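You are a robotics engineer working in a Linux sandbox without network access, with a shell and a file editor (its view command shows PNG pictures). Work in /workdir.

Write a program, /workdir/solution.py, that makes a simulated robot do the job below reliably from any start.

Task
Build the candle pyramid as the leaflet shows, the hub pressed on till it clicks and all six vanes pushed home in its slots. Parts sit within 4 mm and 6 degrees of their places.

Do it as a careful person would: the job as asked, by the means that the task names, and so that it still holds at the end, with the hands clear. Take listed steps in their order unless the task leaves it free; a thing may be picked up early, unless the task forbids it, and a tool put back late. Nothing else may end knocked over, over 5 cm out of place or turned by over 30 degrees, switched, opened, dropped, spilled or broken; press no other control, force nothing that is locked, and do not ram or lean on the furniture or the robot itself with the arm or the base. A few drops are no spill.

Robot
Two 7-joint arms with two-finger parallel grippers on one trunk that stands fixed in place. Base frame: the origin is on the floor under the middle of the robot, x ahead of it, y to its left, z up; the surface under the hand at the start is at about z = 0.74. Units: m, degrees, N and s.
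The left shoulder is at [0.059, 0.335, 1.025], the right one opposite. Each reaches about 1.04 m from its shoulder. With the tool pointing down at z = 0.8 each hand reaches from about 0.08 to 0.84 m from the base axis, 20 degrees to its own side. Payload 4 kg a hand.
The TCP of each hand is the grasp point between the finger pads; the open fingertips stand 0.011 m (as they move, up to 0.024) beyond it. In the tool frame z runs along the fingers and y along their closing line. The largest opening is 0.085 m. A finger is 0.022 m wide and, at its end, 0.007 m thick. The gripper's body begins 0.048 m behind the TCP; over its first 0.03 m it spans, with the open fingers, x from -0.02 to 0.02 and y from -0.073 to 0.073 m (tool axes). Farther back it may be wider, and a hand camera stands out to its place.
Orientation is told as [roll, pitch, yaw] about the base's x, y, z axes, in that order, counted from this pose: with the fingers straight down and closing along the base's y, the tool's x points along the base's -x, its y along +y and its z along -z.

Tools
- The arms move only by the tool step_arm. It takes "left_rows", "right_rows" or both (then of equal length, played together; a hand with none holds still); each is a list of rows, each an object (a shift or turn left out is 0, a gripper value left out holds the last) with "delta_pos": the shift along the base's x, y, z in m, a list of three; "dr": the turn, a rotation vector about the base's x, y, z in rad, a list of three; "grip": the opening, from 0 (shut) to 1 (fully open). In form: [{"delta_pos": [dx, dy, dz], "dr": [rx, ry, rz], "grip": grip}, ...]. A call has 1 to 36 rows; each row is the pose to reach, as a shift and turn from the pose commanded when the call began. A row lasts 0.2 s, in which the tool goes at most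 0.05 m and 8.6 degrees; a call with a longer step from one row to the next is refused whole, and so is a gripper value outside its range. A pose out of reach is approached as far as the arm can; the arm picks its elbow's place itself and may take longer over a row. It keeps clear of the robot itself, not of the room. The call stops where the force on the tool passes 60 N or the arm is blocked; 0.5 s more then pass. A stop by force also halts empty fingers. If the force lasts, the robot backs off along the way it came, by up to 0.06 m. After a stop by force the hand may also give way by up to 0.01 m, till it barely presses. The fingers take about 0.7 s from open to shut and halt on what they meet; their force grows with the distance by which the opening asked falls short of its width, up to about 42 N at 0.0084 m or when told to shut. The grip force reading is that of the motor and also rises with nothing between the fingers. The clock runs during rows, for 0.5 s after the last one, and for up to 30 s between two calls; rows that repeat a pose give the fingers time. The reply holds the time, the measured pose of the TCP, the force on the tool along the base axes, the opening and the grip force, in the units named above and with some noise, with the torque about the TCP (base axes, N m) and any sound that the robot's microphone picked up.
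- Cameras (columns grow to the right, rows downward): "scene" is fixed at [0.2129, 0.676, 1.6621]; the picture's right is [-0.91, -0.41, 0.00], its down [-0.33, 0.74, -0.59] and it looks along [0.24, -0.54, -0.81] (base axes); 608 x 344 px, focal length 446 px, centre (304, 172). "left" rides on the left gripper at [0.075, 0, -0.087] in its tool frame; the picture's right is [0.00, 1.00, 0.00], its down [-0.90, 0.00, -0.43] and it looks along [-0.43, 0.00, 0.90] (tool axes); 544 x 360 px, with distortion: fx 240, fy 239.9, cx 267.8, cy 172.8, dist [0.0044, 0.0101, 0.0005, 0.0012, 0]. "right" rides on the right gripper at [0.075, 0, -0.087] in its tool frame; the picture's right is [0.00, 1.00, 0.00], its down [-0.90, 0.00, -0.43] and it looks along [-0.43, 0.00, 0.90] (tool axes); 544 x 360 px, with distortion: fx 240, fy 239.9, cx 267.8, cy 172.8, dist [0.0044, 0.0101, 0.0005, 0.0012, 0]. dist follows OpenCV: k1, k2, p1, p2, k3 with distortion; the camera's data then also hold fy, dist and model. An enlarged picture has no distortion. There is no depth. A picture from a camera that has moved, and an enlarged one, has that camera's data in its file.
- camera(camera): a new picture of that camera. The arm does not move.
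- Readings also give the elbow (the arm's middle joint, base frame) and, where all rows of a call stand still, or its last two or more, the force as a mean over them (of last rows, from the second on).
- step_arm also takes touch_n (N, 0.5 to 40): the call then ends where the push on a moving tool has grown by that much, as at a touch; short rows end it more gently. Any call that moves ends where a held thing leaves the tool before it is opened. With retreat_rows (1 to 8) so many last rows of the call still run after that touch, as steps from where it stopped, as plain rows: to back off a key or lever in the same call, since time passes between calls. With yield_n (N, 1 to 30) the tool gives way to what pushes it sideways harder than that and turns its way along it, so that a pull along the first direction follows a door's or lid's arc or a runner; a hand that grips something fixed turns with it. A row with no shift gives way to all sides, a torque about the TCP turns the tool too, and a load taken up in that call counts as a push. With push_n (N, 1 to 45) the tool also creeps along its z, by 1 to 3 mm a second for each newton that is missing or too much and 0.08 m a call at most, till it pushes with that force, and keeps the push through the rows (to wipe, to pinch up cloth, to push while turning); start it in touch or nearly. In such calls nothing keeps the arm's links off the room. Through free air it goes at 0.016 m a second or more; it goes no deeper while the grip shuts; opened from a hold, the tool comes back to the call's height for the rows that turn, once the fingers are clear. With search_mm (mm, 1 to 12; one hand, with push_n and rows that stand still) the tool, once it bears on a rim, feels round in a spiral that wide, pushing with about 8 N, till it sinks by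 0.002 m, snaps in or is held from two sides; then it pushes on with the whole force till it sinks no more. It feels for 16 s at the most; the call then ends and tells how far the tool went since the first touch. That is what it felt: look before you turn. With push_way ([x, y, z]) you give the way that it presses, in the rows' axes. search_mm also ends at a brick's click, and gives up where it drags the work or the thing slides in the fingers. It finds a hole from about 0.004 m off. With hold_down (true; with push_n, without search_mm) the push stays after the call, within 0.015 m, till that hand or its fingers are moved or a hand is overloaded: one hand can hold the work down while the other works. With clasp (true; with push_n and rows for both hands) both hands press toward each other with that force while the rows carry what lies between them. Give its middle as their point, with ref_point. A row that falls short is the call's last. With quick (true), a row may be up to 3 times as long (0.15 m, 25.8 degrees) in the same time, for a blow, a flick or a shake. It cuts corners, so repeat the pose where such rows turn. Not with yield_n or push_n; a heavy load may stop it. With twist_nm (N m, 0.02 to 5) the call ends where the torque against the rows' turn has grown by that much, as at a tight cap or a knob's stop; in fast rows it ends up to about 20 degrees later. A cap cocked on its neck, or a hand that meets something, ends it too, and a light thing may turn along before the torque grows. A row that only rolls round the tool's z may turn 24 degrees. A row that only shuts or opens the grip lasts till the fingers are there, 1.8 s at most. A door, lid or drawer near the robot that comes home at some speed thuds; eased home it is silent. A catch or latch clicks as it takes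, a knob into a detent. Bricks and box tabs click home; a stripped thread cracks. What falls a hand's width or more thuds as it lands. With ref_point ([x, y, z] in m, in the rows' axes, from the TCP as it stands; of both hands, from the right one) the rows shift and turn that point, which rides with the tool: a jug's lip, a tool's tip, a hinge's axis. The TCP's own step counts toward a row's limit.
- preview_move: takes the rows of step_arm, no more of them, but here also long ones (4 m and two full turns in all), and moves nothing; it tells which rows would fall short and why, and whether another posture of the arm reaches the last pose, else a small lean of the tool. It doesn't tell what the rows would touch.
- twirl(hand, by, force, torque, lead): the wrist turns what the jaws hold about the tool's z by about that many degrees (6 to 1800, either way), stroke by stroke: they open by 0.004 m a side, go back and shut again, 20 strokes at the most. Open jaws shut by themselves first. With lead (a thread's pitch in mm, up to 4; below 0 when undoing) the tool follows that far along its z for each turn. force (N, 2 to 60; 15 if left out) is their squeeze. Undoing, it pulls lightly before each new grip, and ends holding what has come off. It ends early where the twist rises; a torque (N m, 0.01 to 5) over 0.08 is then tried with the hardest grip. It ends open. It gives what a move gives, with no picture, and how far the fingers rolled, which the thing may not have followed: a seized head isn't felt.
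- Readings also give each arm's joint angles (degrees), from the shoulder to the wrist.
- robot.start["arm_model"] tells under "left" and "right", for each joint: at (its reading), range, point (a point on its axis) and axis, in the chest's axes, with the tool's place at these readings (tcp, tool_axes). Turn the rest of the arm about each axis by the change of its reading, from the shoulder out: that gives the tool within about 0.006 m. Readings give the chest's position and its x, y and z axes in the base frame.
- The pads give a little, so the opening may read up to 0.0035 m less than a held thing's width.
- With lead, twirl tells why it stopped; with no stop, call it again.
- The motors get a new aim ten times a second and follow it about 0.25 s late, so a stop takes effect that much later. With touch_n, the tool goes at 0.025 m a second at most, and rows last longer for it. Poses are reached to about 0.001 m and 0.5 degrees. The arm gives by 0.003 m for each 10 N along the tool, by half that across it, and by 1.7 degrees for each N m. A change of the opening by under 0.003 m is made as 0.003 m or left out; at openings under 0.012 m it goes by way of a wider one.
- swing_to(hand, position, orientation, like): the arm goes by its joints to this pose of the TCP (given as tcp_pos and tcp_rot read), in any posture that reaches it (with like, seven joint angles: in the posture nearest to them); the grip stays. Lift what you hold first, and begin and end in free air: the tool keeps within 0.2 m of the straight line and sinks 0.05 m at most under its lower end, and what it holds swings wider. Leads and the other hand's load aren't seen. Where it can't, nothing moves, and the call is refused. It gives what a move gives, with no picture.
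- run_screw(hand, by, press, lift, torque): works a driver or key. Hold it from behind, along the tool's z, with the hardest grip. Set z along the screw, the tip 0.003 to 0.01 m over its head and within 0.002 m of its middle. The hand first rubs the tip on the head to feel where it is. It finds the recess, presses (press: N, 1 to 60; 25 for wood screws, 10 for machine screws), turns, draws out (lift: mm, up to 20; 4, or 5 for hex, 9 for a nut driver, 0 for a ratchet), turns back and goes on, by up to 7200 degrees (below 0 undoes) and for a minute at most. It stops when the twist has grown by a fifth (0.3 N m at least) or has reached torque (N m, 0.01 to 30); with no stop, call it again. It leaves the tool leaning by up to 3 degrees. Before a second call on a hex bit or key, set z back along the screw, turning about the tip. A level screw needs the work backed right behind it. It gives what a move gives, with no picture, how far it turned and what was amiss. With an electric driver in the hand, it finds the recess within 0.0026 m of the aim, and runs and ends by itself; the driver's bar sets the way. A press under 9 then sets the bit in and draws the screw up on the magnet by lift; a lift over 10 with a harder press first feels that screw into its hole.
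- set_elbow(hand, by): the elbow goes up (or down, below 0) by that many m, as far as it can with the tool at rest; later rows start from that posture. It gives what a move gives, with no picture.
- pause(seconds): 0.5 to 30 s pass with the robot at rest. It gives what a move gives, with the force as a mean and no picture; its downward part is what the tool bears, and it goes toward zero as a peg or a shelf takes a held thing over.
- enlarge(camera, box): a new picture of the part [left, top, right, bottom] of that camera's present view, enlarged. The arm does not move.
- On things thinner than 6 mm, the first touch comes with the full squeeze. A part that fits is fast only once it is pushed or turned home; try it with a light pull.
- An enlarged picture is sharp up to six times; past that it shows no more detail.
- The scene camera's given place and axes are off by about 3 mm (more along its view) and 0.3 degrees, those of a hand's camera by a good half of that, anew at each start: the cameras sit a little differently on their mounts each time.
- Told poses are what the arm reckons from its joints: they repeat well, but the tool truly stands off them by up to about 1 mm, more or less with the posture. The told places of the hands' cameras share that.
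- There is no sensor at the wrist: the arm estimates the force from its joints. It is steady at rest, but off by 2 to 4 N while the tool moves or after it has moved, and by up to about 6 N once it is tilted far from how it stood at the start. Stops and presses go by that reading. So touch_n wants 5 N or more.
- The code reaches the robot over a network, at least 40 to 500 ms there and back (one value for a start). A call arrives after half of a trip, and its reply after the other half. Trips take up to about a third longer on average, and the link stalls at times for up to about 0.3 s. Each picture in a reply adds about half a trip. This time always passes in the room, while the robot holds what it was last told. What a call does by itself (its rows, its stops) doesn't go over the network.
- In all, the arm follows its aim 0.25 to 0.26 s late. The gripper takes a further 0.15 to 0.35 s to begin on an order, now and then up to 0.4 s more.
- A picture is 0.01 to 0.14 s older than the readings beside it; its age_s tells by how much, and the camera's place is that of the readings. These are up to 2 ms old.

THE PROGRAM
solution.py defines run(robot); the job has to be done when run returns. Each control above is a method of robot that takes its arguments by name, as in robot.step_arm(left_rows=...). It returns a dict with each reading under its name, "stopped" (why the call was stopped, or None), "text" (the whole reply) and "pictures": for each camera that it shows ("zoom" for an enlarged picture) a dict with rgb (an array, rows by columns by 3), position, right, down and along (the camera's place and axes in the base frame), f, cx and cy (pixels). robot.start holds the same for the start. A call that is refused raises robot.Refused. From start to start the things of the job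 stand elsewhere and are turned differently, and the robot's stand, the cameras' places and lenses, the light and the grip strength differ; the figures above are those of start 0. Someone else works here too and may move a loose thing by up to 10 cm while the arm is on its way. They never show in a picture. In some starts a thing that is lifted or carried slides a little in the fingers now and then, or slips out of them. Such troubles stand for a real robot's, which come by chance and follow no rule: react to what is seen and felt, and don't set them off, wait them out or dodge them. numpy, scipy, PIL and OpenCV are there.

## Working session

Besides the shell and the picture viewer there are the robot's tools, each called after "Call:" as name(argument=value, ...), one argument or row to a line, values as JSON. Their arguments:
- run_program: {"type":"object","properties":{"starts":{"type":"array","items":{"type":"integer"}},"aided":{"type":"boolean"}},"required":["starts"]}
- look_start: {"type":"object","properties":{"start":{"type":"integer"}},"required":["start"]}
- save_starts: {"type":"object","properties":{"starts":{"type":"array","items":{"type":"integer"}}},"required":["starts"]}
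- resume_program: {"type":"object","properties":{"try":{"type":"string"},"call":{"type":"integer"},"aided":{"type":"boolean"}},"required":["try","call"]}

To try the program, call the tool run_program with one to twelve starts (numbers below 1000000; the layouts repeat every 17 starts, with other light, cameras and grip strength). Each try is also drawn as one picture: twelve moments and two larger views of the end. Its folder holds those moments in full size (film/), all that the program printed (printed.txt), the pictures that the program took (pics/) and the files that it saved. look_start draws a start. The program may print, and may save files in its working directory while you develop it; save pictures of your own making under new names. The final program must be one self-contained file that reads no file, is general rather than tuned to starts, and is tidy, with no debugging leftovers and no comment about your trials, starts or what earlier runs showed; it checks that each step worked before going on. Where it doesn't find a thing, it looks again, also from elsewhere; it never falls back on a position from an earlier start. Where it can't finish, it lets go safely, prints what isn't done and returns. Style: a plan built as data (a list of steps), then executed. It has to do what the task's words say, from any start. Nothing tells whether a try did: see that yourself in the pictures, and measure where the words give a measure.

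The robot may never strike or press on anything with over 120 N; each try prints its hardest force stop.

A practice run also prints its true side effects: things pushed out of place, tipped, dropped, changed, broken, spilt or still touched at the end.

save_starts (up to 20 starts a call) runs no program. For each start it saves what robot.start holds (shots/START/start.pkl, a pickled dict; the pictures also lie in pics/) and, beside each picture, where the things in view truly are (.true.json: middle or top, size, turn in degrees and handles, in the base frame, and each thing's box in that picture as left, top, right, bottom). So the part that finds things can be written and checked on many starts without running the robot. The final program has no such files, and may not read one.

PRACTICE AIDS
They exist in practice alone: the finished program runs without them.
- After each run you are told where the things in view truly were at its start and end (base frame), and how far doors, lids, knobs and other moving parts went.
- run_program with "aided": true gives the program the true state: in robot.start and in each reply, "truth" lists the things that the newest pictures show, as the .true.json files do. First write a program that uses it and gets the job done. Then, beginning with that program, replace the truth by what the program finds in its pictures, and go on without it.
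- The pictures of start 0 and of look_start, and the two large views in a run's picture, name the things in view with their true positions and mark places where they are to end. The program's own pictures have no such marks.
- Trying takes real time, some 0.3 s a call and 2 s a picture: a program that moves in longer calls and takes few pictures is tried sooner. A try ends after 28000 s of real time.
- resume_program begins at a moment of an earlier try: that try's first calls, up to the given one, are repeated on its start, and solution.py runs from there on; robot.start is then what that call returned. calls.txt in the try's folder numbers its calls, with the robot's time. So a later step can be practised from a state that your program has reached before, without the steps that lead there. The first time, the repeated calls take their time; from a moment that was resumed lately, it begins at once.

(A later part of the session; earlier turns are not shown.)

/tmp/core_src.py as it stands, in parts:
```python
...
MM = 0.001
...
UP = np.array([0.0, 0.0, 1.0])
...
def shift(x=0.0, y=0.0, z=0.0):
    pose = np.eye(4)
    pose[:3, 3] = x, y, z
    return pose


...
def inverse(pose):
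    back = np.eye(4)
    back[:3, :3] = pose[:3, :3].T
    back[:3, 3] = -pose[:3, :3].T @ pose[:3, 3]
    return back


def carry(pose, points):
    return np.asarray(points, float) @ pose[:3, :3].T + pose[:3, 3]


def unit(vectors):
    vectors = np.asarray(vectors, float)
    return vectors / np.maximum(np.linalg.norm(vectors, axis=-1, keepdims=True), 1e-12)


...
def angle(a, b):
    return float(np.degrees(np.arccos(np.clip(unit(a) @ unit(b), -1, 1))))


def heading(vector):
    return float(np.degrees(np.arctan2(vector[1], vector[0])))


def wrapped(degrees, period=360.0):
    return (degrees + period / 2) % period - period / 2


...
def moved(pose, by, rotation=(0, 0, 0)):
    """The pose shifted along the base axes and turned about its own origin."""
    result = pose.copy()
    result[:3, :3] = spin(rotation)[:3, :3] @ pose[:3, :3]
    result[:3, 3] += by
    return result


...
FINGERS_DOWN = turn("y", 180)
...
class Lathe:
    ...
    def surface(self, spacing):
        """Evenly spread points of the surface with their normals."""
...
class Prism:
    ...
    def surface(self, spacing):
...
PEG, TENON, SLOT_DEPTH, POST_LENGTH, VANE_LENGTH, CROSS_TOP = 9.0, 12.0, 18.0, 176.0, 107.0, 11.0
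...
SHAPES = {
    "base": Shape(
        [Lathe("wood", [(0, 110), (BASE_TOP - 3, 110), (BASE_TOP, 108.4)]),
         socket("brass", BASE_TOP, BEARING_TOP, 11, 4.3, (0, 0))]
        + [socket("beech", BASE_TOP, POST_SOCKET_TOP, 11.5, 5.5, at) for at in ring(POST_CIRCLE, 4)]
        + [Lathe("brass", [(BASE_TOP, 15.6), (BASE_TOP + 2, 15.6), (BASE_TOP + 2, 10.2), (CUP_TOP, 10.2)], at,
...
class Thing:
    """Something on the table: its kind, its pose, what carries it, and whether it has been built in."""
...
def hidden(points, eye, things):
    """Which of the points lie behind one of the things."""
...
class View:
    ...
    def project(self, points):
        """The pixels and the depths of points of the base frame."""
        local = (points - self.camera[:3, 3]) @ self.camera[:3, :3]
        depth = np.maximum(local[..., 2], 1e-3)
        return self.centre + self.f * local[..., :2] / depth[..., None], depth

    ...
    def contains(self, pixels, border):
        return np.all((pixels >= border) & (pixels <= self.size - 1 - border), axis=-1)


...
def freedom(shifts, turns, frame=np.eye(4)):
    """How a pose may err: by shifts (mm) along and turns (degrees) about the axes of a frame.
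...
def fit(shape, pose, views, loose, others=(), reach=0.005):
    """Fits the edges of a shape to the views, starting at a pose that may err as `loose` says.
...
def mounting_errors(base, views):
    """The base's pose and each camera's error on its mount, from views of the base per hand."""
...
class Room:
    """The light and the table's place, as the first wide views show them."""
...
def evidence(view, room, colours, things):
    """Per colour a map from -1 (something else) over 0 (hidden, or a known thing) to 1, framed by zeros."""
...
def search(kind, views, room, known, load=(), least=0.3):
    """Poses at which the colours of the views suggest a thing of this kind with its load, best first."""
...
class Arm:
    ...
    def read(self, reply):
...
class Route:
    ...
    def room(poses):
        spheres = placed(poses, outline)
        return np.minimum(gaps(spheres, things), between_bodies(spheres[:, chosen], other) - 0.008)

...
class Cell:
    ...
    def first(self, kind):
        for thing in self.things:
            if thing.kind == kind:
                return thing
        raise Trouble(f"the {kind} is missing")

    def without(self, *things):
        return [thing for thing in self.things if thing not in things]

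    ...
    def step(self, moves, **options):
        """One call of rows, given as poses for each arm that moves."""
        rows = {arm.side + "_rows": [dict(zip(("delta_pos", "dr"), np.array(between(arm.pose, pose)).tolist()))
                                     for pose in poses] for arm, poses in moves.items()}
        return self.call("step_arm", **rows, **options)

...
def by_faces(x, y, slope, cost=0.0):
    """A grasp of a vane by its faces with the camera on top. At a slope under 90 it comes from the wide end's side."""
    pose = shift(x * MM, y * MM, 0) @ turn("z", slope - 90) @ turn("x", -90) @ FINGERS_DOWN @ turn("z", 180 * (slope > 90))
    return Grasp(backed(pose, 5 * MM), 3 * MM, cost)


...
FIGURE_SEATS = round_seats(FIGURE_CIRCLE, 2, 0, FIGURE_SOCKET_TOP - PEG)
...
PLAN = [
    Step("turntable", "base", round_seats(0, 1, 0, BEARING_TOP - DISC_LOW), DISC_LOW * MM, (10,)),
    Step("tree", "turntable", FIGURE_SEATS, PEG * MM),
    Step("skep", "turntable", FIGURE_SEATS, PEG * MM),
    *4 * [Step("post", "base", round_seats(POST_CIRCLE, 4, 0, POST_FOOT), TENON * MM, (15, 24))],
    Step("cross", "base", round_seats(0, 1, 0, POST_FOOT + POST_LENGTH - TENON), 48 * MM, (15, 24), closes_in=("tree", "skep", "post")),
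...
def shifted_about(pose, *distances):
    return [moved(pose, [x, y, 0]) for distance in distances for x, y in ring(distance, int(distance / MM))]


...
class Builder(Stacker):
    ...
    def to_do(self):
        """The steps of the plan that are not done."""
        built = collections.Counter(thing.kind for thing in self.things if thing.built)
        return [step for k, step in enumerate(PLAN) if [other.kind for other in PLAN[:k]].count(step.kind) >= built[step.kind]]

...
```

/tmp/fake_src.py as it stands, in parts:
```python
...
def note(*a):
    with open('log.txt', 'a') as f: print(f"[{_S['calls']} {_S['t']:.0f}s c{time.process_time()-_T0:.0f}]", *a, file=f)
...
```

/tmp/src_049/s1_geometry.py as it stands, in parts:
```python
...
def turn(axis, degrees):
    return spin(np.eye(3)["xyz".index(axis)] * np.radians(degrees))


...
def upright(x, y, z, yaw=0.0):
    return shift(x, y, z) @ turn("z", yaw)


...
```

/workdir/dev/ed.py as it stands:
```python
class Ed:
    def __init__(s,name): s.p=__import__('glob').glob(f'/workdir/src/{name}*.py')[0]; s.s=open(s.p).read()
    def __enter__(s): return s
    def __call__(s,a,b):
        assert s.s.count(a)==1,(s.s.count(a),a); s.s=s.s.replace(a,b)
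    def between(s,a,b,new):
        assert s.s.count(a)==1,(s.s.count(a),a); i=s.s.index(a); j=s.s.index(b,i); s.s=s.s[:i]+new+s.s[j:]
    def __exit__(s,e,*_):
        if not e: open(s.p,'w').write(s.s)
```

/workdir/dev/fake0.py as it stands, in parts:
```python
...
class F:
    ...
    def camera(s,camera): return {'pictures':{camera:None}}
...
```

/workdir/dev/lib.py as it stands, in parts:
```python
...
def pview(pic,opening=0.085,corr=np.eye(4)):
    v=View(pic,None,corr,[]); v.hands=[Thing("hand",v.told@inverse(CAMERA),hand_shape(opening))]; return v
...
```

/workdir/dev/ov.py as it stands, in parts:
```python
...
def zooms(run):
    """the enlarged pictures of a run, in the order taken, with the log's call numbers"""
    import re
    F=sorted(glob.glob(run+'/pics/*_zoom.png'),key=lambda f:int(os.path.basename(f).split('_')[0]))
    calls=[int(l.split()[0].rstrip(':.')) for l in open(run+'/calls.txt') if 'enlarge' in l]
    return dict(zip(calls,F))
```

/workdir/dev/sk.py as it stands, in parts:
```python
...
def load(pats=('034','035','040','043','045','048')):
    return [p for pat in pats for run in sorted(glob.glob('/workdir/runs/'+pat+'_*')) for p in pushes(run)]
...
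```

```bash
cd /workdir/dev; cat > sk5.py <<'E'
from lib import *
import re
np.set_printoptions(precision=1)
R=pickle.load(open('/tmp/rows.pkl','rb')); D=np.array([r['dy'] for r in R]); S=D>4.5
def pose(d): return moved(FINGERS_DOWN,d['p'],Rotation.from_euler('xyz',d['r'],degrees=True).as_rotvec())
L={}
def nv(r):
    run=r['p']['run']
    if run not in L: L[run]=open(run+'/log.txt').read().splitlines()
    return sum(1 for l in L[run] if '===== STEP vane' in l and int(l[1:].split()[0])<r['p']['n'])
def rowsn(r):
    for l in L[r['p']['run']]:
        if l.startswith('[%d '%r['p']['n']) and 'step_arm' in l: return int(re.search(r'(left|right) (\d+)',l).group(2))
    return 0
feat=dict(lean=[angle(pose(r['p']['seq'][0][4])[:3,2],-UP) for r in R], closing=[abs(wrapped(heading(pose(r['p']['seq'][0][4])[:3,1])-heading(r['V'][:3,0]),180)) for r in R],
 left=[r['p']['before'][0] for r in R], nv=[nv(r) for r in R], rows=[rowsn(r) for r in R], z=[r['E'][2,2] for r in R], y2=[r['E'][1:3,1].mean() for r in R], hw=[r['p']['seq'][0][4]['w']*1000 for r in R], down=[r['p']['seq'][0][4]['F'][2] for r in R],
 slope=[angle(pose(r['p']['seq'][0][3])[:3,2],-r['V'][:3,0]) for r in R], droop=[np.degrees(r['V'][2,0]) for r in R], pitch=[angle(r['V'][:3,1],UP) for r in R], hz=[r['p']['seq'][0][4]['p'][2]*1000 for r in R])
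for k,v in feat.items():
    v=np.array(v,float); o=np.argsort(v+np.random.default_rng(0).normal(0,1e-6,len(v))); print(k.ljust(8),' | '.join('%.1f: %d'%(np.median(v[c]),S[c].sum()) for c in np.array_split(o,6)))
E
python3 sk5.py
```

```text
lean     0.4: 10 | 0.7: 6 | 0.9: 7 | 1.2: 6 | 12.4: 3 | 13.7: 2
closing  0.2: 6 | 0.5: 2 | 0.9: 8 | 1.4: 8 | 2.2: 5 | 6.4: 5
left     -0.2: 5 | 0.3: 5 | 1.2: 4 | 2.1: 6 | 2.9: 8 | 4.1: 6
nv       1.0: 8 | 2.0: 5 | 3.0: 10 | 4.0: 5 | 5.0: 3 | 6.0: 3
rows     3.0: 5 | 3.0: 3 | 7.0: 5 | 9.0: 4 | 9.0: 9 | 15.0: 8
z        17.4: 6 | 17.9: 4 | 18.2: 11 | 18.4: 3 | 18.7: 7 | 19.2: 3
y2       -0.6: 4 | -0.4: 7 | -0.2: 7 | -0.1: 6 | 0.1: 4 | 0.4: 6
hw       17.5: 9 | 17.6: 5 | 17.7: 7 | 17.9: 5 | 18.0: 3 | 18.0: 5
down     13.1: 2 | 14.3: 6 | 15.1: 10 | 15.8: 6 | 16.5: 6 | 17.7: 4
slope    72.2: 3 | 77.1: 6 | 80.8: 4 | 80.9: 5 | 81.0: 9 | 81.2: 7
droop    -1.1: 4 | -0.6: 2 | -0.2: 9 | 0.1: 6 | 0.4: 6 | 1.0: 7
pitch    44.3: 6 | 44.6: 7 | 44.9: 6 | 45.1: 8 | 45.3: 4 | 45.7: 3
hz       994.4: 1 | 994.6: 2 | 995.0: 9 | 995.8: 7 | 996.5: 4 | 997.5: 11
```

```bash
cd /workdir/dev; grep -n "def surface" -A14 ../src/s1_geometry.py | tail -18; cat > fin.py <<'E'
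"""fin.py RUN..: rebuilds the finished pyramid and the last four views of final builds -> /tmp/fin_RUN.pkl"""
from ov import *
from multiprocessing import Pool
P={s.kind:s for s in PLAN}
def model(base,ttyaw,hub):
    B=Thing('base',base); tt=Thing('turntable',upright(*(base@P['turntable'].seats[0])[:3,3],ttyaw),host=B)
    T=[B,tt]+[Thing(k,base@s,host=B) for k in('post','candle','cross') for s in P[k].seats]+[Thing(k,tt.pose@s,host=tt) for k,s in zip(('tree','skep'),FIGURE_SEATS)]
    if hub is not None:
        H=Thing('hub',hub,host=tt); T+=[H]+[Thing('vane',hub@s,host=H) for s in P['vane'].seats]
    for t in T[1:]: t.built=True
    return T
def views(name,ks_sides,E):
    Z=zooms('/workdir/runs/'+name); out=[]
    for k,side in ks_sides:
        j=json.load(open(Z[k][:-3]+'json')); j['rgb']=np.array(Image.open(Z[k]).convert('RGB')); v=pview(j,.03 if k>100 else .085); v.side=side; v.n=k; v.camera=v.told@E.get(side,np.eye(4)); out.append(v)
    return out
def one(name):
    ks=sorted(zooms('/workdir/runs/'+name)); sides=['left']*4+['right']*4
    S=views(name,zip(ks[:8],sides),{}); room=Room(S); C=views(name,zip(ks[8:16],sides),{})
    g=search('base',S,room,[]); b=max((fit(SHAPES['base'],p,S,freedom([4,4,.5],[.1,.1,2],p),[],.012) for p in g[:6]),key=lambda m:m.quality).pose
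    B,E=mounting_errors(b,{'left':C[:4],'right':C[4:]})
    last=list(zip(ks[-4:],sides[2:6])); W=views(name,last,E)
    def tr(p): T=model(p,0,None); return fit(SHAPES['base'],p,W,freedom([4,4,.5],[.1,.1,2],p),T[1:],.01)
    m=max((tr(p) for p in [B]+shifted_about(B,.008,.016)),key=lambda m:m.quality); B=m.pose
    h=upright(*(B@P['turntable'].seats[0]@P['hub'].seats[0])[:3,3],0); h=max((fit(SHAPES['hub'],p,W,freedom([3,3,.5],[1,1,1],h),[],.007) for p in [h]+shifted_about(h,.005)),key=lambda m:m.quality).pose
    v=max((fit(SHAPES['vane'],p,W,freedom([.7]*3,[1,2.2,2.2],p),[],.007) for p in (h@turn('z',y)@P['vane'].seats[0] for y in range(0,60,5))),key=lambda m:m.quality)
    h=h@turn('z',heading(v.pose[:3,0])-heading(h[:3,0]))
    def tq(y): T=model(B,y,h); t=[t for t in T if t.kind=='tree'][0]; f=fit(t.shape,t.pose,W,freedom([2]*3,[2]*3,t.pose),[o for o in T if o is not t],.007); return f.quality,heading((f.pose-B)[:3,3])
    q,y=max(tq(heading(B[:3,0])+k*90) for k in range(4))
    print(name,'base q %.2f'%m.quality,B[:2,3],'vane q %.2f tree q %.2f off %.1f'%(v.quality,q,wrapped(y-heading(B[:3,0]),90)),flush=True)
    pickle.dump((B,y,h,E,last,room.__dict__),open('/tmp/fin_%s.pkl'%name,'wb'))
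def load_fin(name):
    B,y,h,E,last,r=pickle.load(open('/tmp/fin_%s.pkl'%name,'rb')); room=Room.__new__(Room); room.__dict__=r
    return B,y,h,views(name,last,E),room
if __name__=='__main__':
    with Pool(2) as p: p.map(one,sys.argv[1:])
E
nproc; time python3 fin.py $(cd ../runs; ls -d 049_*)
```

```text
235-                across = (np.arange(count)[:, None] * 0.618 + 0.5) % 1
236-                points.append(a + out * (b - a + across * (c - b)))
237-                normals.append(np.tile(normal, (count, 1)))
238-        return np.concatenate(points), np.concatenate(normals)
239-
240-
241-def block(colour, x, y, z, frame=np.eye(4)):
242-    return Prism(colour, [(x[0], y[0]), (x[1], y[0]), (x[1], y[1]), (x[0], y[1])], z, frame)
--
283:    def surface(self, spacing):
284-        """Points, normals and colours of the outer surface."""
285-        if spacing not in self.samples:
286-            found = [(*solid.surface(spacing), solid.colour) for solid in self.solids]
287-            points, normals = (np.concatenate([part[k] for part in found]) for k in range(2))
288-            colours = np.concatenate([np.full(len(part[0]), part[2], dtype=object) for part in found])
289-            outer = self.distance(points + 2e-4 * normals) > 0
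290-            self.samples[spacing] = points[outer], normals[outer], colours[outer]
291-        return self.samples[spacing]
2
049_start119 base q 0.41 [0.3955 0.0434] vane q 0.56 tree q 0.67 off -2.2
049_start122 base q 0.48 [0.4989 0.0058] vane q 0.36 tree q 0.68 off -0.2
049_start120 base q 0.44 [0.47   0.0017] vane q 0.50 tree q 0.66 off -1.7
049_start126 base q 0.44 [ 0.495  -0.0454] vane q 0.44 tree q 0.65 off 0.5
049_start128 base q 0.47 [0.4939 0.0554] vane q 0.51 tree q 0.70 off 2.4
049_start131 base q 0.46 [0.5251 0.0377] vane q 0.44 tree q 0.71 off 0.4
049_start129 base q 0.36 [ 0.4263 -0.0376] vane q 0.60 tree q 0.62 off -2.7
049_start135 base q 0.45 [0.5627 0.0641] vane q 0.49 tree q 0.70 off 1.9
049_start139 base q 0.45 [0.498  0.0056] vane q 0.41 tree q 0.63 off 0.1
049_start147 base q 0.48 [ 0.5394 -0.0151] vane q 0.38 tree q 0.64 off -0.3
049_start144 base q 0.45 [0.4991 0.0018] vane q 0.50 tree q 0.67 off -0.1
049_start149 base q 0.45 [ 0.4175 -0.0495] vane q 0.57 tree q 0.64 off -2.1
real	1m46.224s
user	3m28.270s
sys	0m0.610s
```

```bash
cd /workdir/dev; python3 - <<'E'
from ed import Ed
with Ed('s4') as r:
    r('''class Pattern:
''','''def has_its_colour(shape, pose, views, maps, others):
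    """For each spot of a shape's main colour that faces a camera unhidden, whether that colour's map bears it out."""
    points, normals, colours = shape.surface(0.003)
    main = colours == shape.solids[0].colour
    spots, normals, found = carry(pose, points[main]), normals[main] @ pose[:3, :3].T, []
    for view, table in zip(views, maps):
        eye, pixels = view.camera[:3, 3], view.project(spots)[0]
        facing = np.sum(normals * unit(eye - spots), axis=1) > 0.5
        u, v = np.rint(pixels[facing & view.contains(pixels, 1) & ~hidden(spots, eye, [*view.hands, *others])] + 1).astype(int).T
        found.extend(table[v, u] > 0)
    return found


class Pattern:
''')
E
cat > fin2.py <<'E'
from fin import *
print({k:[s.colour for s in SHAPES[k].solids] for k in('tree','skep','candle','post','vane')})
def two(name):
    B,y,h,W,room=load_fin(name); out=[name[4:]]; M={}
    for turned in (0,90,-90):
        T=model(B,y+turned,h)
        for t in T:
            if t.kind not in('tree','skep') and (turned or t.kind not in('candle','post','vane')): continue
            c=t.shape.solids[0].colour
            if c not in M: M[c]=[evidence(v,room,[c],())[0] for v in W]
            O=[o for o in T if o is not t]; ax=t.host.pose
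            poses=[ax@turn('z',w)@inverse(ax)@t.pose for w in (range(-20,21,4) if t.kind in('tree','skep') else (0,))]
            F=[has_its_colour(t.shape,p,W,M[c],O) for p in poses]
            s='%s%s %.2f'%(t.kind[0],'*'*bool(turned),max(np.mean(f) for f in F))
            if t.kind in('tree','skep'): s+='/%d'%min(map(len,F))+' e%.2f'%max(fit(t.shape,p,W,freedom([2]*3,[2]*3,p),O,.007).quality for p in poses[1::2])
            out.append(s)
    print(' '.join(out),flush=True)
with Pool(2) as p: p.map(two,sys.argv[1:])
E
time python3 fin2.py $(cd ../runs; ls -d 049_*)
```

```text
{'tree': ['leaf', 'bark', 'peg'], 'skep': ['straw', 'peg'], 'candle': ['wax'], 'post': ['beech'], 'vane': ['veneer', 'veneer']}
start119 p 0.75 p 0.84 p 0.84 p 0.88 c 0.98 c 0.92 c 0.91 c 0.86 t 0.82/127 e0.67 s 0.89/167 e0.48 v 0.97 v 0.98 v 0.97 v 0.96 v 0.52 v 0.74 t* 0.10/113 e0.35 s* 0.04/230 e0.19 t* 0.05/152 e0.35 s* 0.03/163 e0.23
start122 p 0.88 p 0.96 p 0.85 p 0.91 c 0.97 c 0.95 c 0.92 c 0.93 t 0.78/155 e0.75 s 0.80/170 e0.57 v 0.99 v 0.95 v 0.94 v 0.98 v 0.98 v 0.92 t* 0.03/182 e0.20 s* 0.04/177 e0.23 t* 0.02/140 e0.25 s* 0.02/234 e0.15
start120 p 0.85 p 0.85 p 0.81 p 0.87 c 0.95 c 1.00 c 1.00 c 0.86 t 0.83/145 e0.67 s 0.94/151 e0.49 v 0.82 v 0.96 v 0.97 v 0.95 v 0.90 v 0.81 t* 0.01/165 e0.24 s* 0.05/150 e0.24 t* 0.08/80 e0.30 s* 0.04/240 e0.17
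start126 p 0.83 p 0.94 p 0.64 p 0.90 c 0.98 c 0.88 c 0.94 c 0.94 t 0.84/153 e0.65 s 0.92/193 e0.46 v 0.98 v 0.97 v 0.97 v 0.87 v 0.88 v 0.97 t* 0.09/116 e0.31 s* 0.02/178 e0.19 t* 0.11/120 e0.30 s* 0.05/176 e0.18
start128 p 0.95 p 0.97 p 0.91 p 0.94 c 0.95 c 0.94 c 0.97 c 0.94 t 0.87/242 e0.70 s 0.94/292 e0.52 v 0.65 v 0.95 v 0.92 v 0.88 v 0.80 v 0.80 t* 0.06/116 e0.32 s* 0.10/90 e0.31 t* 0.15/87 e0.36 s* 0.13/123 e0.26
start131 p 0.94 p 0.89 p 0.87 p 0.85 c 0.94 c 0.90 c 0.91 c 0.89 t 0.80/168 e0.71 s 0.93/241 e0.50 v 0.88 v 0.93 v 0.93 v 0.91 v 0.94 v 0.93 t* 0.05/162 e0.27 s* 0.14/89 e0.23 t* 0.02/94 e0.32 s* 0.04/231 e0.22
start129 p 0.97 p 0.73 p 0.92 p 0.83 c 0.85 c 0.85 c 0.93 c 0.95 t 0.86/85 e0.65 s 0.88/109 e0.47 v 0.87 v 0.93 v 0.92 v 0.86 v 0.64 v 0.62 t* 0.03/127 e0.30 s* 0.03/101 e0.25 t* 0.04/114 e0.27 s* 0.02/148 e0.20
start135 p 0.89 p 0.96 p 0.96 p 0.92 c 0.92 c 0.97 c 0.99 c 0.97 t 0.82/235 e0.70 s 0.97/289 e0.51 v 0.61 v 0.79 v 0.90 v 0.81 v 0.96 v 0.61 t* 0.01/86 e0.34 s* 0.06/162 e0.21 t* 0.09/122 e0.27 s* 0.20/120 e0.28
start139 p 0.89 p 0.89 p 0.88 p 0.88 c 0.87 c 0.89 c 0.92 c 0.95 t 0.83/138 e0.63 s 0.02/137 e0.30 v 0.98 v 0.97 v 0.94 v 0.87 v 0.96 v 0.86 t* 0.06/95 e0.27 s* 0.04/268 e0.19 t* 0.14/203 e0.29 s* 0.03/144 e0.23
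start147 p 0.88 p 0.87 p 0.87 p 0.94 c 0.91 c 0.90 c 0.98 c 1.00 t 0.83/126 e0.67 s 0.95/246 e0.51 v 0.94 v 0.80 v 0.73 v 0.87 v 0.80 v 0.70 t* 0.00/148 e0.27 s* 0.05/245 e0.18 t* 0.04/203 e0.22 s* 0.27/168 e0.24
start144 p 0.94 p 0.90 p 0.98 p 0.92 c 0.94 c 0.90 c 0.97 c 0.94 t 0.89/245 e0.69 s 0.94/298 e0.48 v 0.86 v 0.75 v 0.63 v 0.74 v 0.75 v 0.73 t* 0.18/100 e0.37 s* 0.07/118 e0.25 t* 0.07/120 e0.33 s* 0.18/105 e0.29
start149 p 0.87 p 0.84 p 0.77 p 0.81 c 0.99 c 0.85 c 0.94 c 0.92 t 0.83/135 e0.69 s 0.93/137 e0.52 v 0.97 v 0.95 v 0.97 v 0.98 v 0.70 v 0.88 t* 0.17/162 e0.25 s* 0.04/156 e0.22 t* 0.07/85 e0.29 s* 0.04/250 e0.17
real	0m45.206s
user	1m28.153s
sys	0m0.368s
```

```bash
cd /workdir/dev; python3 - <<'E'
from ed import Ed
with Ed('s7') as r:
    r('''# Poses of the shut fingers with their side at a vane's end, the surest first.
PUSHERS = [by_faces(VANE_LENGTH, 0, slope).pose @ shift(-10.5 * MM, 0, -13 * MM) for slope in (81, 77, 72, 66, 60, 50)]
''','''# Poses of the shut fingers with their side at a vane's end, the surest first.
# The end meets them a little off their middle, toward which it moves as the arm gives.
PUSHERS = [by_faces(VANE_LENGTH, 0, slope).pose @ shift(-10.5 * MM, 2 * MM, -13 * MM) for slope in (81, 77, 72, 66, 60, 50)]
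''')
with Ed('s8') as r:
    r('''        for part in [thing for thing in self.things if thing.kind in kinds and views]:''','''        for part in [thing for thing in self.things if thing.kind in kinds and thing.built and views]:''')
    r('''        axis = part.host.pose
        for yaw in sorted(range(-20, 21, 4), key=abs) if part.host.kind != "base" else (0,):
            pose = axis @ turn("z", yaw) @ inverse(axis) @ part.pose
            match = fit(part.shape, pose, views, freedom([2] * 3, [2] * 3, pose), self.without(part), 0.007)
            note("audit", part.kind, yaw, "%.2f" % match.quality, match.count)
            if match.quality > 0.27 or match.count < 60:
                return False
''','''        axis, maps = part.host.pose, [evidence(view, self.room, [part.shape.solids[0].colour], ())[0] for view in views]
        for yaw in sorted(range(-20, 21, 4), key=abs) if part.host.kind != "base" else (0,):
            found = has_its_colour(part.shape, axis @ turn("z", yaw) @ inverse(axis) @ part.pose, views, maps, self.without(part))
            note("audit", part.kind, yaw, sum(found), len(found))
            if len(found) < 20 or np.mean(found) > 0.35:
                return False
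''')
    r('''    def stage(self):
''','''    def is_open(self, step):
        """Whether the hands can still get at the step's seats."""
        return not any(step.kind in later.closes_in and later.kind not in [left.kind for left in self.to_do()] for later in PLAN)

    def stage(self):
''')
    r('''            steps, stage = self.to_do(), self.stage()
''','''            steps, stage = list(filter(self.is_open, self.to_do())), self.stage()
''')
E
cd ..; grep -v "step_arm$\|enlarge$\|swing_to$" runs/049_start131/calls.txt | head; cat runs/049_start131/printed.txt; grep -n "PUSHERS" src/*.py | cut -c1-170; cat dev/fake.py | head -90
```

```text
src/s7_plan.py:61:PUSHERS = [by_faces(VANE_LENGTH, 0, slope).pose @ shift(-10.5 * MM, 2 * MM, -13 * MM) for slope in (81, 77, 72, 66, 60, 50)]
src/s8_job.py:510:            route = self.route(arm, *vane.pose @ shift(0.008) @ [*np.roll(PUSHERS[:3], -attempt, axis=0), *PUSHERS[3:]])
src/s8_job.py:569:            self.look_from(arm, vane.pose @ shift(0.04) @ PUSHERS)
"""offline planner test (vision is stubbed): fake.py SEED.. (random layouts; s<SEED> adds strays) or STATE.pkl"""
import sys,glob,os,pickle
os.environ['OMP_NUM_THREADS']=os.environ['OPENBLAS_NUM_THREADS']='1'
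src=''.join(open(f).read() for f in sorted(glob.glob('/workdir/src/s*.py')))+"\nRESUME=None\nSTOP_AT=None\nSKIP=True\n"+open('/workdir/dev/wrap.py').read()
exec(compile(src,'/tmp/fake_src.py','exec')); open('/tmp/fake_src.py','w').write(src)
class Fake:
    class Refused(Exception): pass
    def __init__(s,st):
        s.start=st['start']; s.r=dict(st['reading']); s.arms={h:Arm(s.start,h) for h in('left','right')}; s.t=0; s.b=None
        for a in s.arms.values(): a.read(s.r)
    def reply(s,stop=None):
        for h,a in s.arms.items():
            s.r[h+'_tcp_pos']=a.pose[:3,3].round(4).tolist(); s.r[h+'_tcp_rot']=Rotation.from_matrix((a.pose@FINGERS_DOWN)[:3,:3]).as_euler('xyz',degrees=True).round(2).tolist()
            s.r[h+'_joint angles']=np.degrees(a.joints).tolist(); s.r[h+'_gripper_width']=a.opening
        return dict(s.r,stopped=stop,text='',time=s.t,heard='snap')
    def step_arm(s,touch_n=None,**k):
        stop=None
        for h,a in s.arms.items():
            rows=k.get(h+'_rows')
            if not rows: continue
            assert len(rows)<=36,len(rows)
            P=[moved(a.pose,np.array(r.get('delta_pos',[0,0,0.])),r.get('dr',[0,0,0])) for r in rows]
            for p,q in zip([a.pose]+P,P):
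                by,ro=between(p,q); assert length(by)<=0.05 and length(ro)<=np.radians(8.6),(by,ro)
            s.t+=0.2*len(rows)+0.7
            if 'grip' in rows[0]:
                g=rows[0]['grip']; m=s.b.arms[h=='right']; a.opening=g*WIDEST if g else m.width if m.held else s.b.closing
            fine=[x for p,q in zip([a.pose]+P,P) for x in (blend(p,q,.5),q)]
            a.limits=a.limits+[-.06,.06]; f=a.follow(a.joints,fine); a.limits=a.limits-[-.06,.06]
            if f is None: stop='cannot follow'; note('TROUBLE (fake) cannot follow',h,'in',' < '.join(x.name for x in traceback.extract_stack()[-5::-1])[:70])
            else:
                a.joints,a.pose=f[0],P[-1]
                o=s.arms['left' if h=='right' else 'right']
                if len(k)==1 or touch_n:
                    g=between_bodies(placed(np.array(fine),hand_spheres(a.opening)),o.body()).min()
                    if g<0.001: note('TROUBLE (fake) hands %.0f mm'%(g*1000),'in',' < '.join(x.name for x in traceback.extract_stack()[-5::-1])[:70])
        return s.reply(stop)
    def swing_to(s,hand,position,orientation,like):
        a=s.arms[hand]; a.joints=np.radians(like); a.pose=a.posture(a.joints)[0]; s.t+=2; return s.reply()
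def blend(p,q,t): by,ro=between(p,q); return moved(p,by*t,ro*t)
class V: n=0
def fake_look(self,arm,points=None):
    v=V(); v.camera=arm.pose@arm.mount; _S['views']+=1; return v
Cell.look=fake_look
def fit(shape,pose,*a,**k): return Match(pose,0.9,200,np.eye(6))
def fit_turned(kind,pose,*a,**k): return Match(pose,0.9,200,np.eye(6))
def identify(kind,guesses,*a,**k): return Match(guesses[0],0.9,200,np.eye(6))
def search(*a,**k): return []
Cell.locate=lambda self,thing,views: setattr(thing,'sure',True)
Builder.bear_down=lambda *a: None
_g=Builder.grasp
def _grasp2(self,arm,part,grasp):
    self.closing=grasp.width; r=_g(self,arm,part,grasp); self.closing=0.018; return r
Builder.grasp=_grasp2
_se=Builder.shut_empty
def _shut2(self,arm):
    self.closing=0.0; _se(self,arm); self.closing=0.018
Builder.shut_empty=_shut2
def lying(kind,rng,box,things):
    for _ in range(300):
        pose=turn('y',rng.choice(RESTS[kind]))@turn('z',rng.uniform(0,360))
        pose=turn('z',rng.uniform(0,360))@(turn('x',rng.choice([0,180])) if kind=='vane' else pose)
        pose=standing(moved(pose,np.r_[rng.uniform(*box),1]-carry(pose,SHAPES[kind].middle)),SHAPES[kind],TABLE+0.0005)
        sph=load_spheres(SHAPES[kind],pose); sph[:,2]+=0.002
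        if gaps(sph[None],things)[0]>0.0002: return pose
def layout(seed,strays,real=False):
    rng=np.random.default_rng(seed); U=rng.uniform
    if real: T=[Thing(k,p) for kk in FURNITURE for k,p,h in pickle.load(open(f'/workdir/dev/lay/lay{seed%100}.pkl','rb')) if k==kk]
    while not real:
        T=[Thing('leaflet',upright(U(.65,.75),U(-.13,.09),TABLE,U(-8,8))),Thing('post tray',upright(U(.38,.52),U(.22,.38),TABLE,U(-105,-78))),
           Thing('vane tray',upright(U(.45,.6),U(-.45,-.27),TABLE,U(-115,-70))),Thing('base',upright(U(.36,.56),U(-.12,.07),TABLE,U(0,360)))]
        def sp(t): s=load_spheres(t.shape,t.pose); s[:,2]=s[:,2].clip(TABLE+0.009); return s
        ok=all(cdist(sp(a)[:,:2],sp(b)[:,:2]).min()>0.02 for a,b in itertools.combinations(T,2)) and all(sp(t)[:,0].min()>0.22 for t in T)
        if ok: break
    for tray in T[1:3]: T+=[Thing(k,tray.pose@p,host=tray) for k,p in KEPT[tray.kind]]
    for k,box in (('turntable',([.4,.3],[.7,.55])),('tree',([.25,0],[.7,.55])),('skep',([.25,0],[.7,.55])),('hub',([.25,-.3],[.62,.05]))):
        while True:
            p=lying(k,rng,box,T)
            if k!='turntable' or p[2,2]>0.7: break
        T.append(Thing(k,p))
    for k in strays:
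        t=next(t for t in T if t.kind==k); T.remove(t); T.append(Thing(k,lying(k,rng,([.25,-.5],[.7,.5]),T)))
    return T
def trial(name):
    base=sorted(glob.glob('/workdir/runs/020_start2/state_*.pkl'),key=lambda f:int(f.split('_')[-1][:-4]))[0]
    st=pickle.load(open(os.path.join('/workdir',name) if name.endswith('pkl') else base,'rb'))
    d='/workdir/runs/fake_start'+''.join(c for c in name if c.isalnum())[-7:]; os.makedirs(d,exist_ok=True); os.chdir(d)
    for f in glob.glob('*'): os.remove(f)
    _S.update(start=st['start'],last=st['reading'],calls=0,views=0); f=Fake(st); b=Builder(f); f.b=b; b.closing=0.018; _restore(b,st); t0=time.time()
    if not name.endswith('pkl'):
```

```bash
cd /workdir; for f in runs/04[0358]_*/log.txt runs/034_*/log.txt; do grep -B1 "audit candle" $f | grep "fit candle" | sed -E 's/.*moved \[([^]]*)\].*/\1/' | awk '{d=sqrt($1*$1+$2*$2); if(d>m)m=d} END{if(NR) printf "%.1f ", m}'; done; echo; sed -n 90,120p dev/fake.py; awk '{printf "%s",($4=="enlarge"?"E":$4=="swing_to"?"W":".")}' runs/049_start131/calls.txt | fold -w 100 | cat -n
```

```text
1.4 2.2 1.0 0.8 1.4 2.2 2.5 3.0 2.6 2.7 2.2 2.4 1.2 4.8 2.1 1.5 2.3 1.3 2.6 1.8 2.2 2.5 3.4 1.6 2.3 1.9 2.1 0.5 2.3 
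    if not name.endswith('pkl'):
        seed=int(name.lstrip('sL')); b.things=layout(seed,[['post','candle','vane','cross'][seed%4]] if name[0]=='s' else [],'L' in name)
        for t in b.things: t.sure=t.kind not in ('hub','turntable','tree','skep')
    try: b.work(); b.finish()
    except Exception: return name+' CRASH '+traceback.format_exc()[-500:]
    L=open('log.txt').read().splitlines(); step=''; tr=collections.Counter()
    for l in L:
        if '= STEP' in l: step=l.split()[-1]
        if 'TROUBLE' in l: tr[step+': '+l.split('TROUBLE ')[1].replace(' | in',':')[:75]]+=1
    return f'{name[-22:]} {"FAIL" if b.to_do() or any(t.built and not t.sure for t in b.things) else "ok"} sim {f.t:.0f}s cpu {time.time()-t0:.0f}s grasps {sum("GRASP" in l for l in L)}'+''.join(f'\n    {n}x {k}' for k,n in tr.items())
if __name__=='__main__':
    import multiprocessing as mp
    with mp.Pool(2,maxtasksperchild=1) as pool:
        for r in pool.imap(trial,sys.argv[1:]): print(r,flush=True)
     1	.W.W..E.E.E.E...E.E.E.E..E.E.E.E..E.E.E.E..E.E...E.....E.E..........E.E.E.E.E..E.......E...E..E.E.E.
     2	E.E.E..E..E......E......E..E..E.....E..........E..E.....E.........E..E......E.E.E...........E..E....
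     3	.E.........E..E.E..E.E...E.....EE........E...E......E.........E....E......E......E..W..E......E.....
     4	....E..E......E.........E.E..E...E.E..E.....E.......E..E.......E..........E.EE....EE....EE....EE....
     5	..EE....EE..........EE...................EE.................EE.......E.......E..........E.EE....EE..
     6	.EE.....EE......EE..........EE....................EE........E.......E..........E.EE....EE....EE....E
     7	E.....EE......EE...........EE...................EE...................EE....................EE.......
     8	.E.......E..........E.EE....EE.EE......EE......EE...........EE....................EE................
     9	...EE.......E.......E..........E.EE....EE.....EE....EE...........EE....................EE..........E
    10	E..................EE.......E.......E..........E.EE....EE..EE......EE..................EE...........
    11	..........EE.....W....E.........E..E.E..E.E...
```

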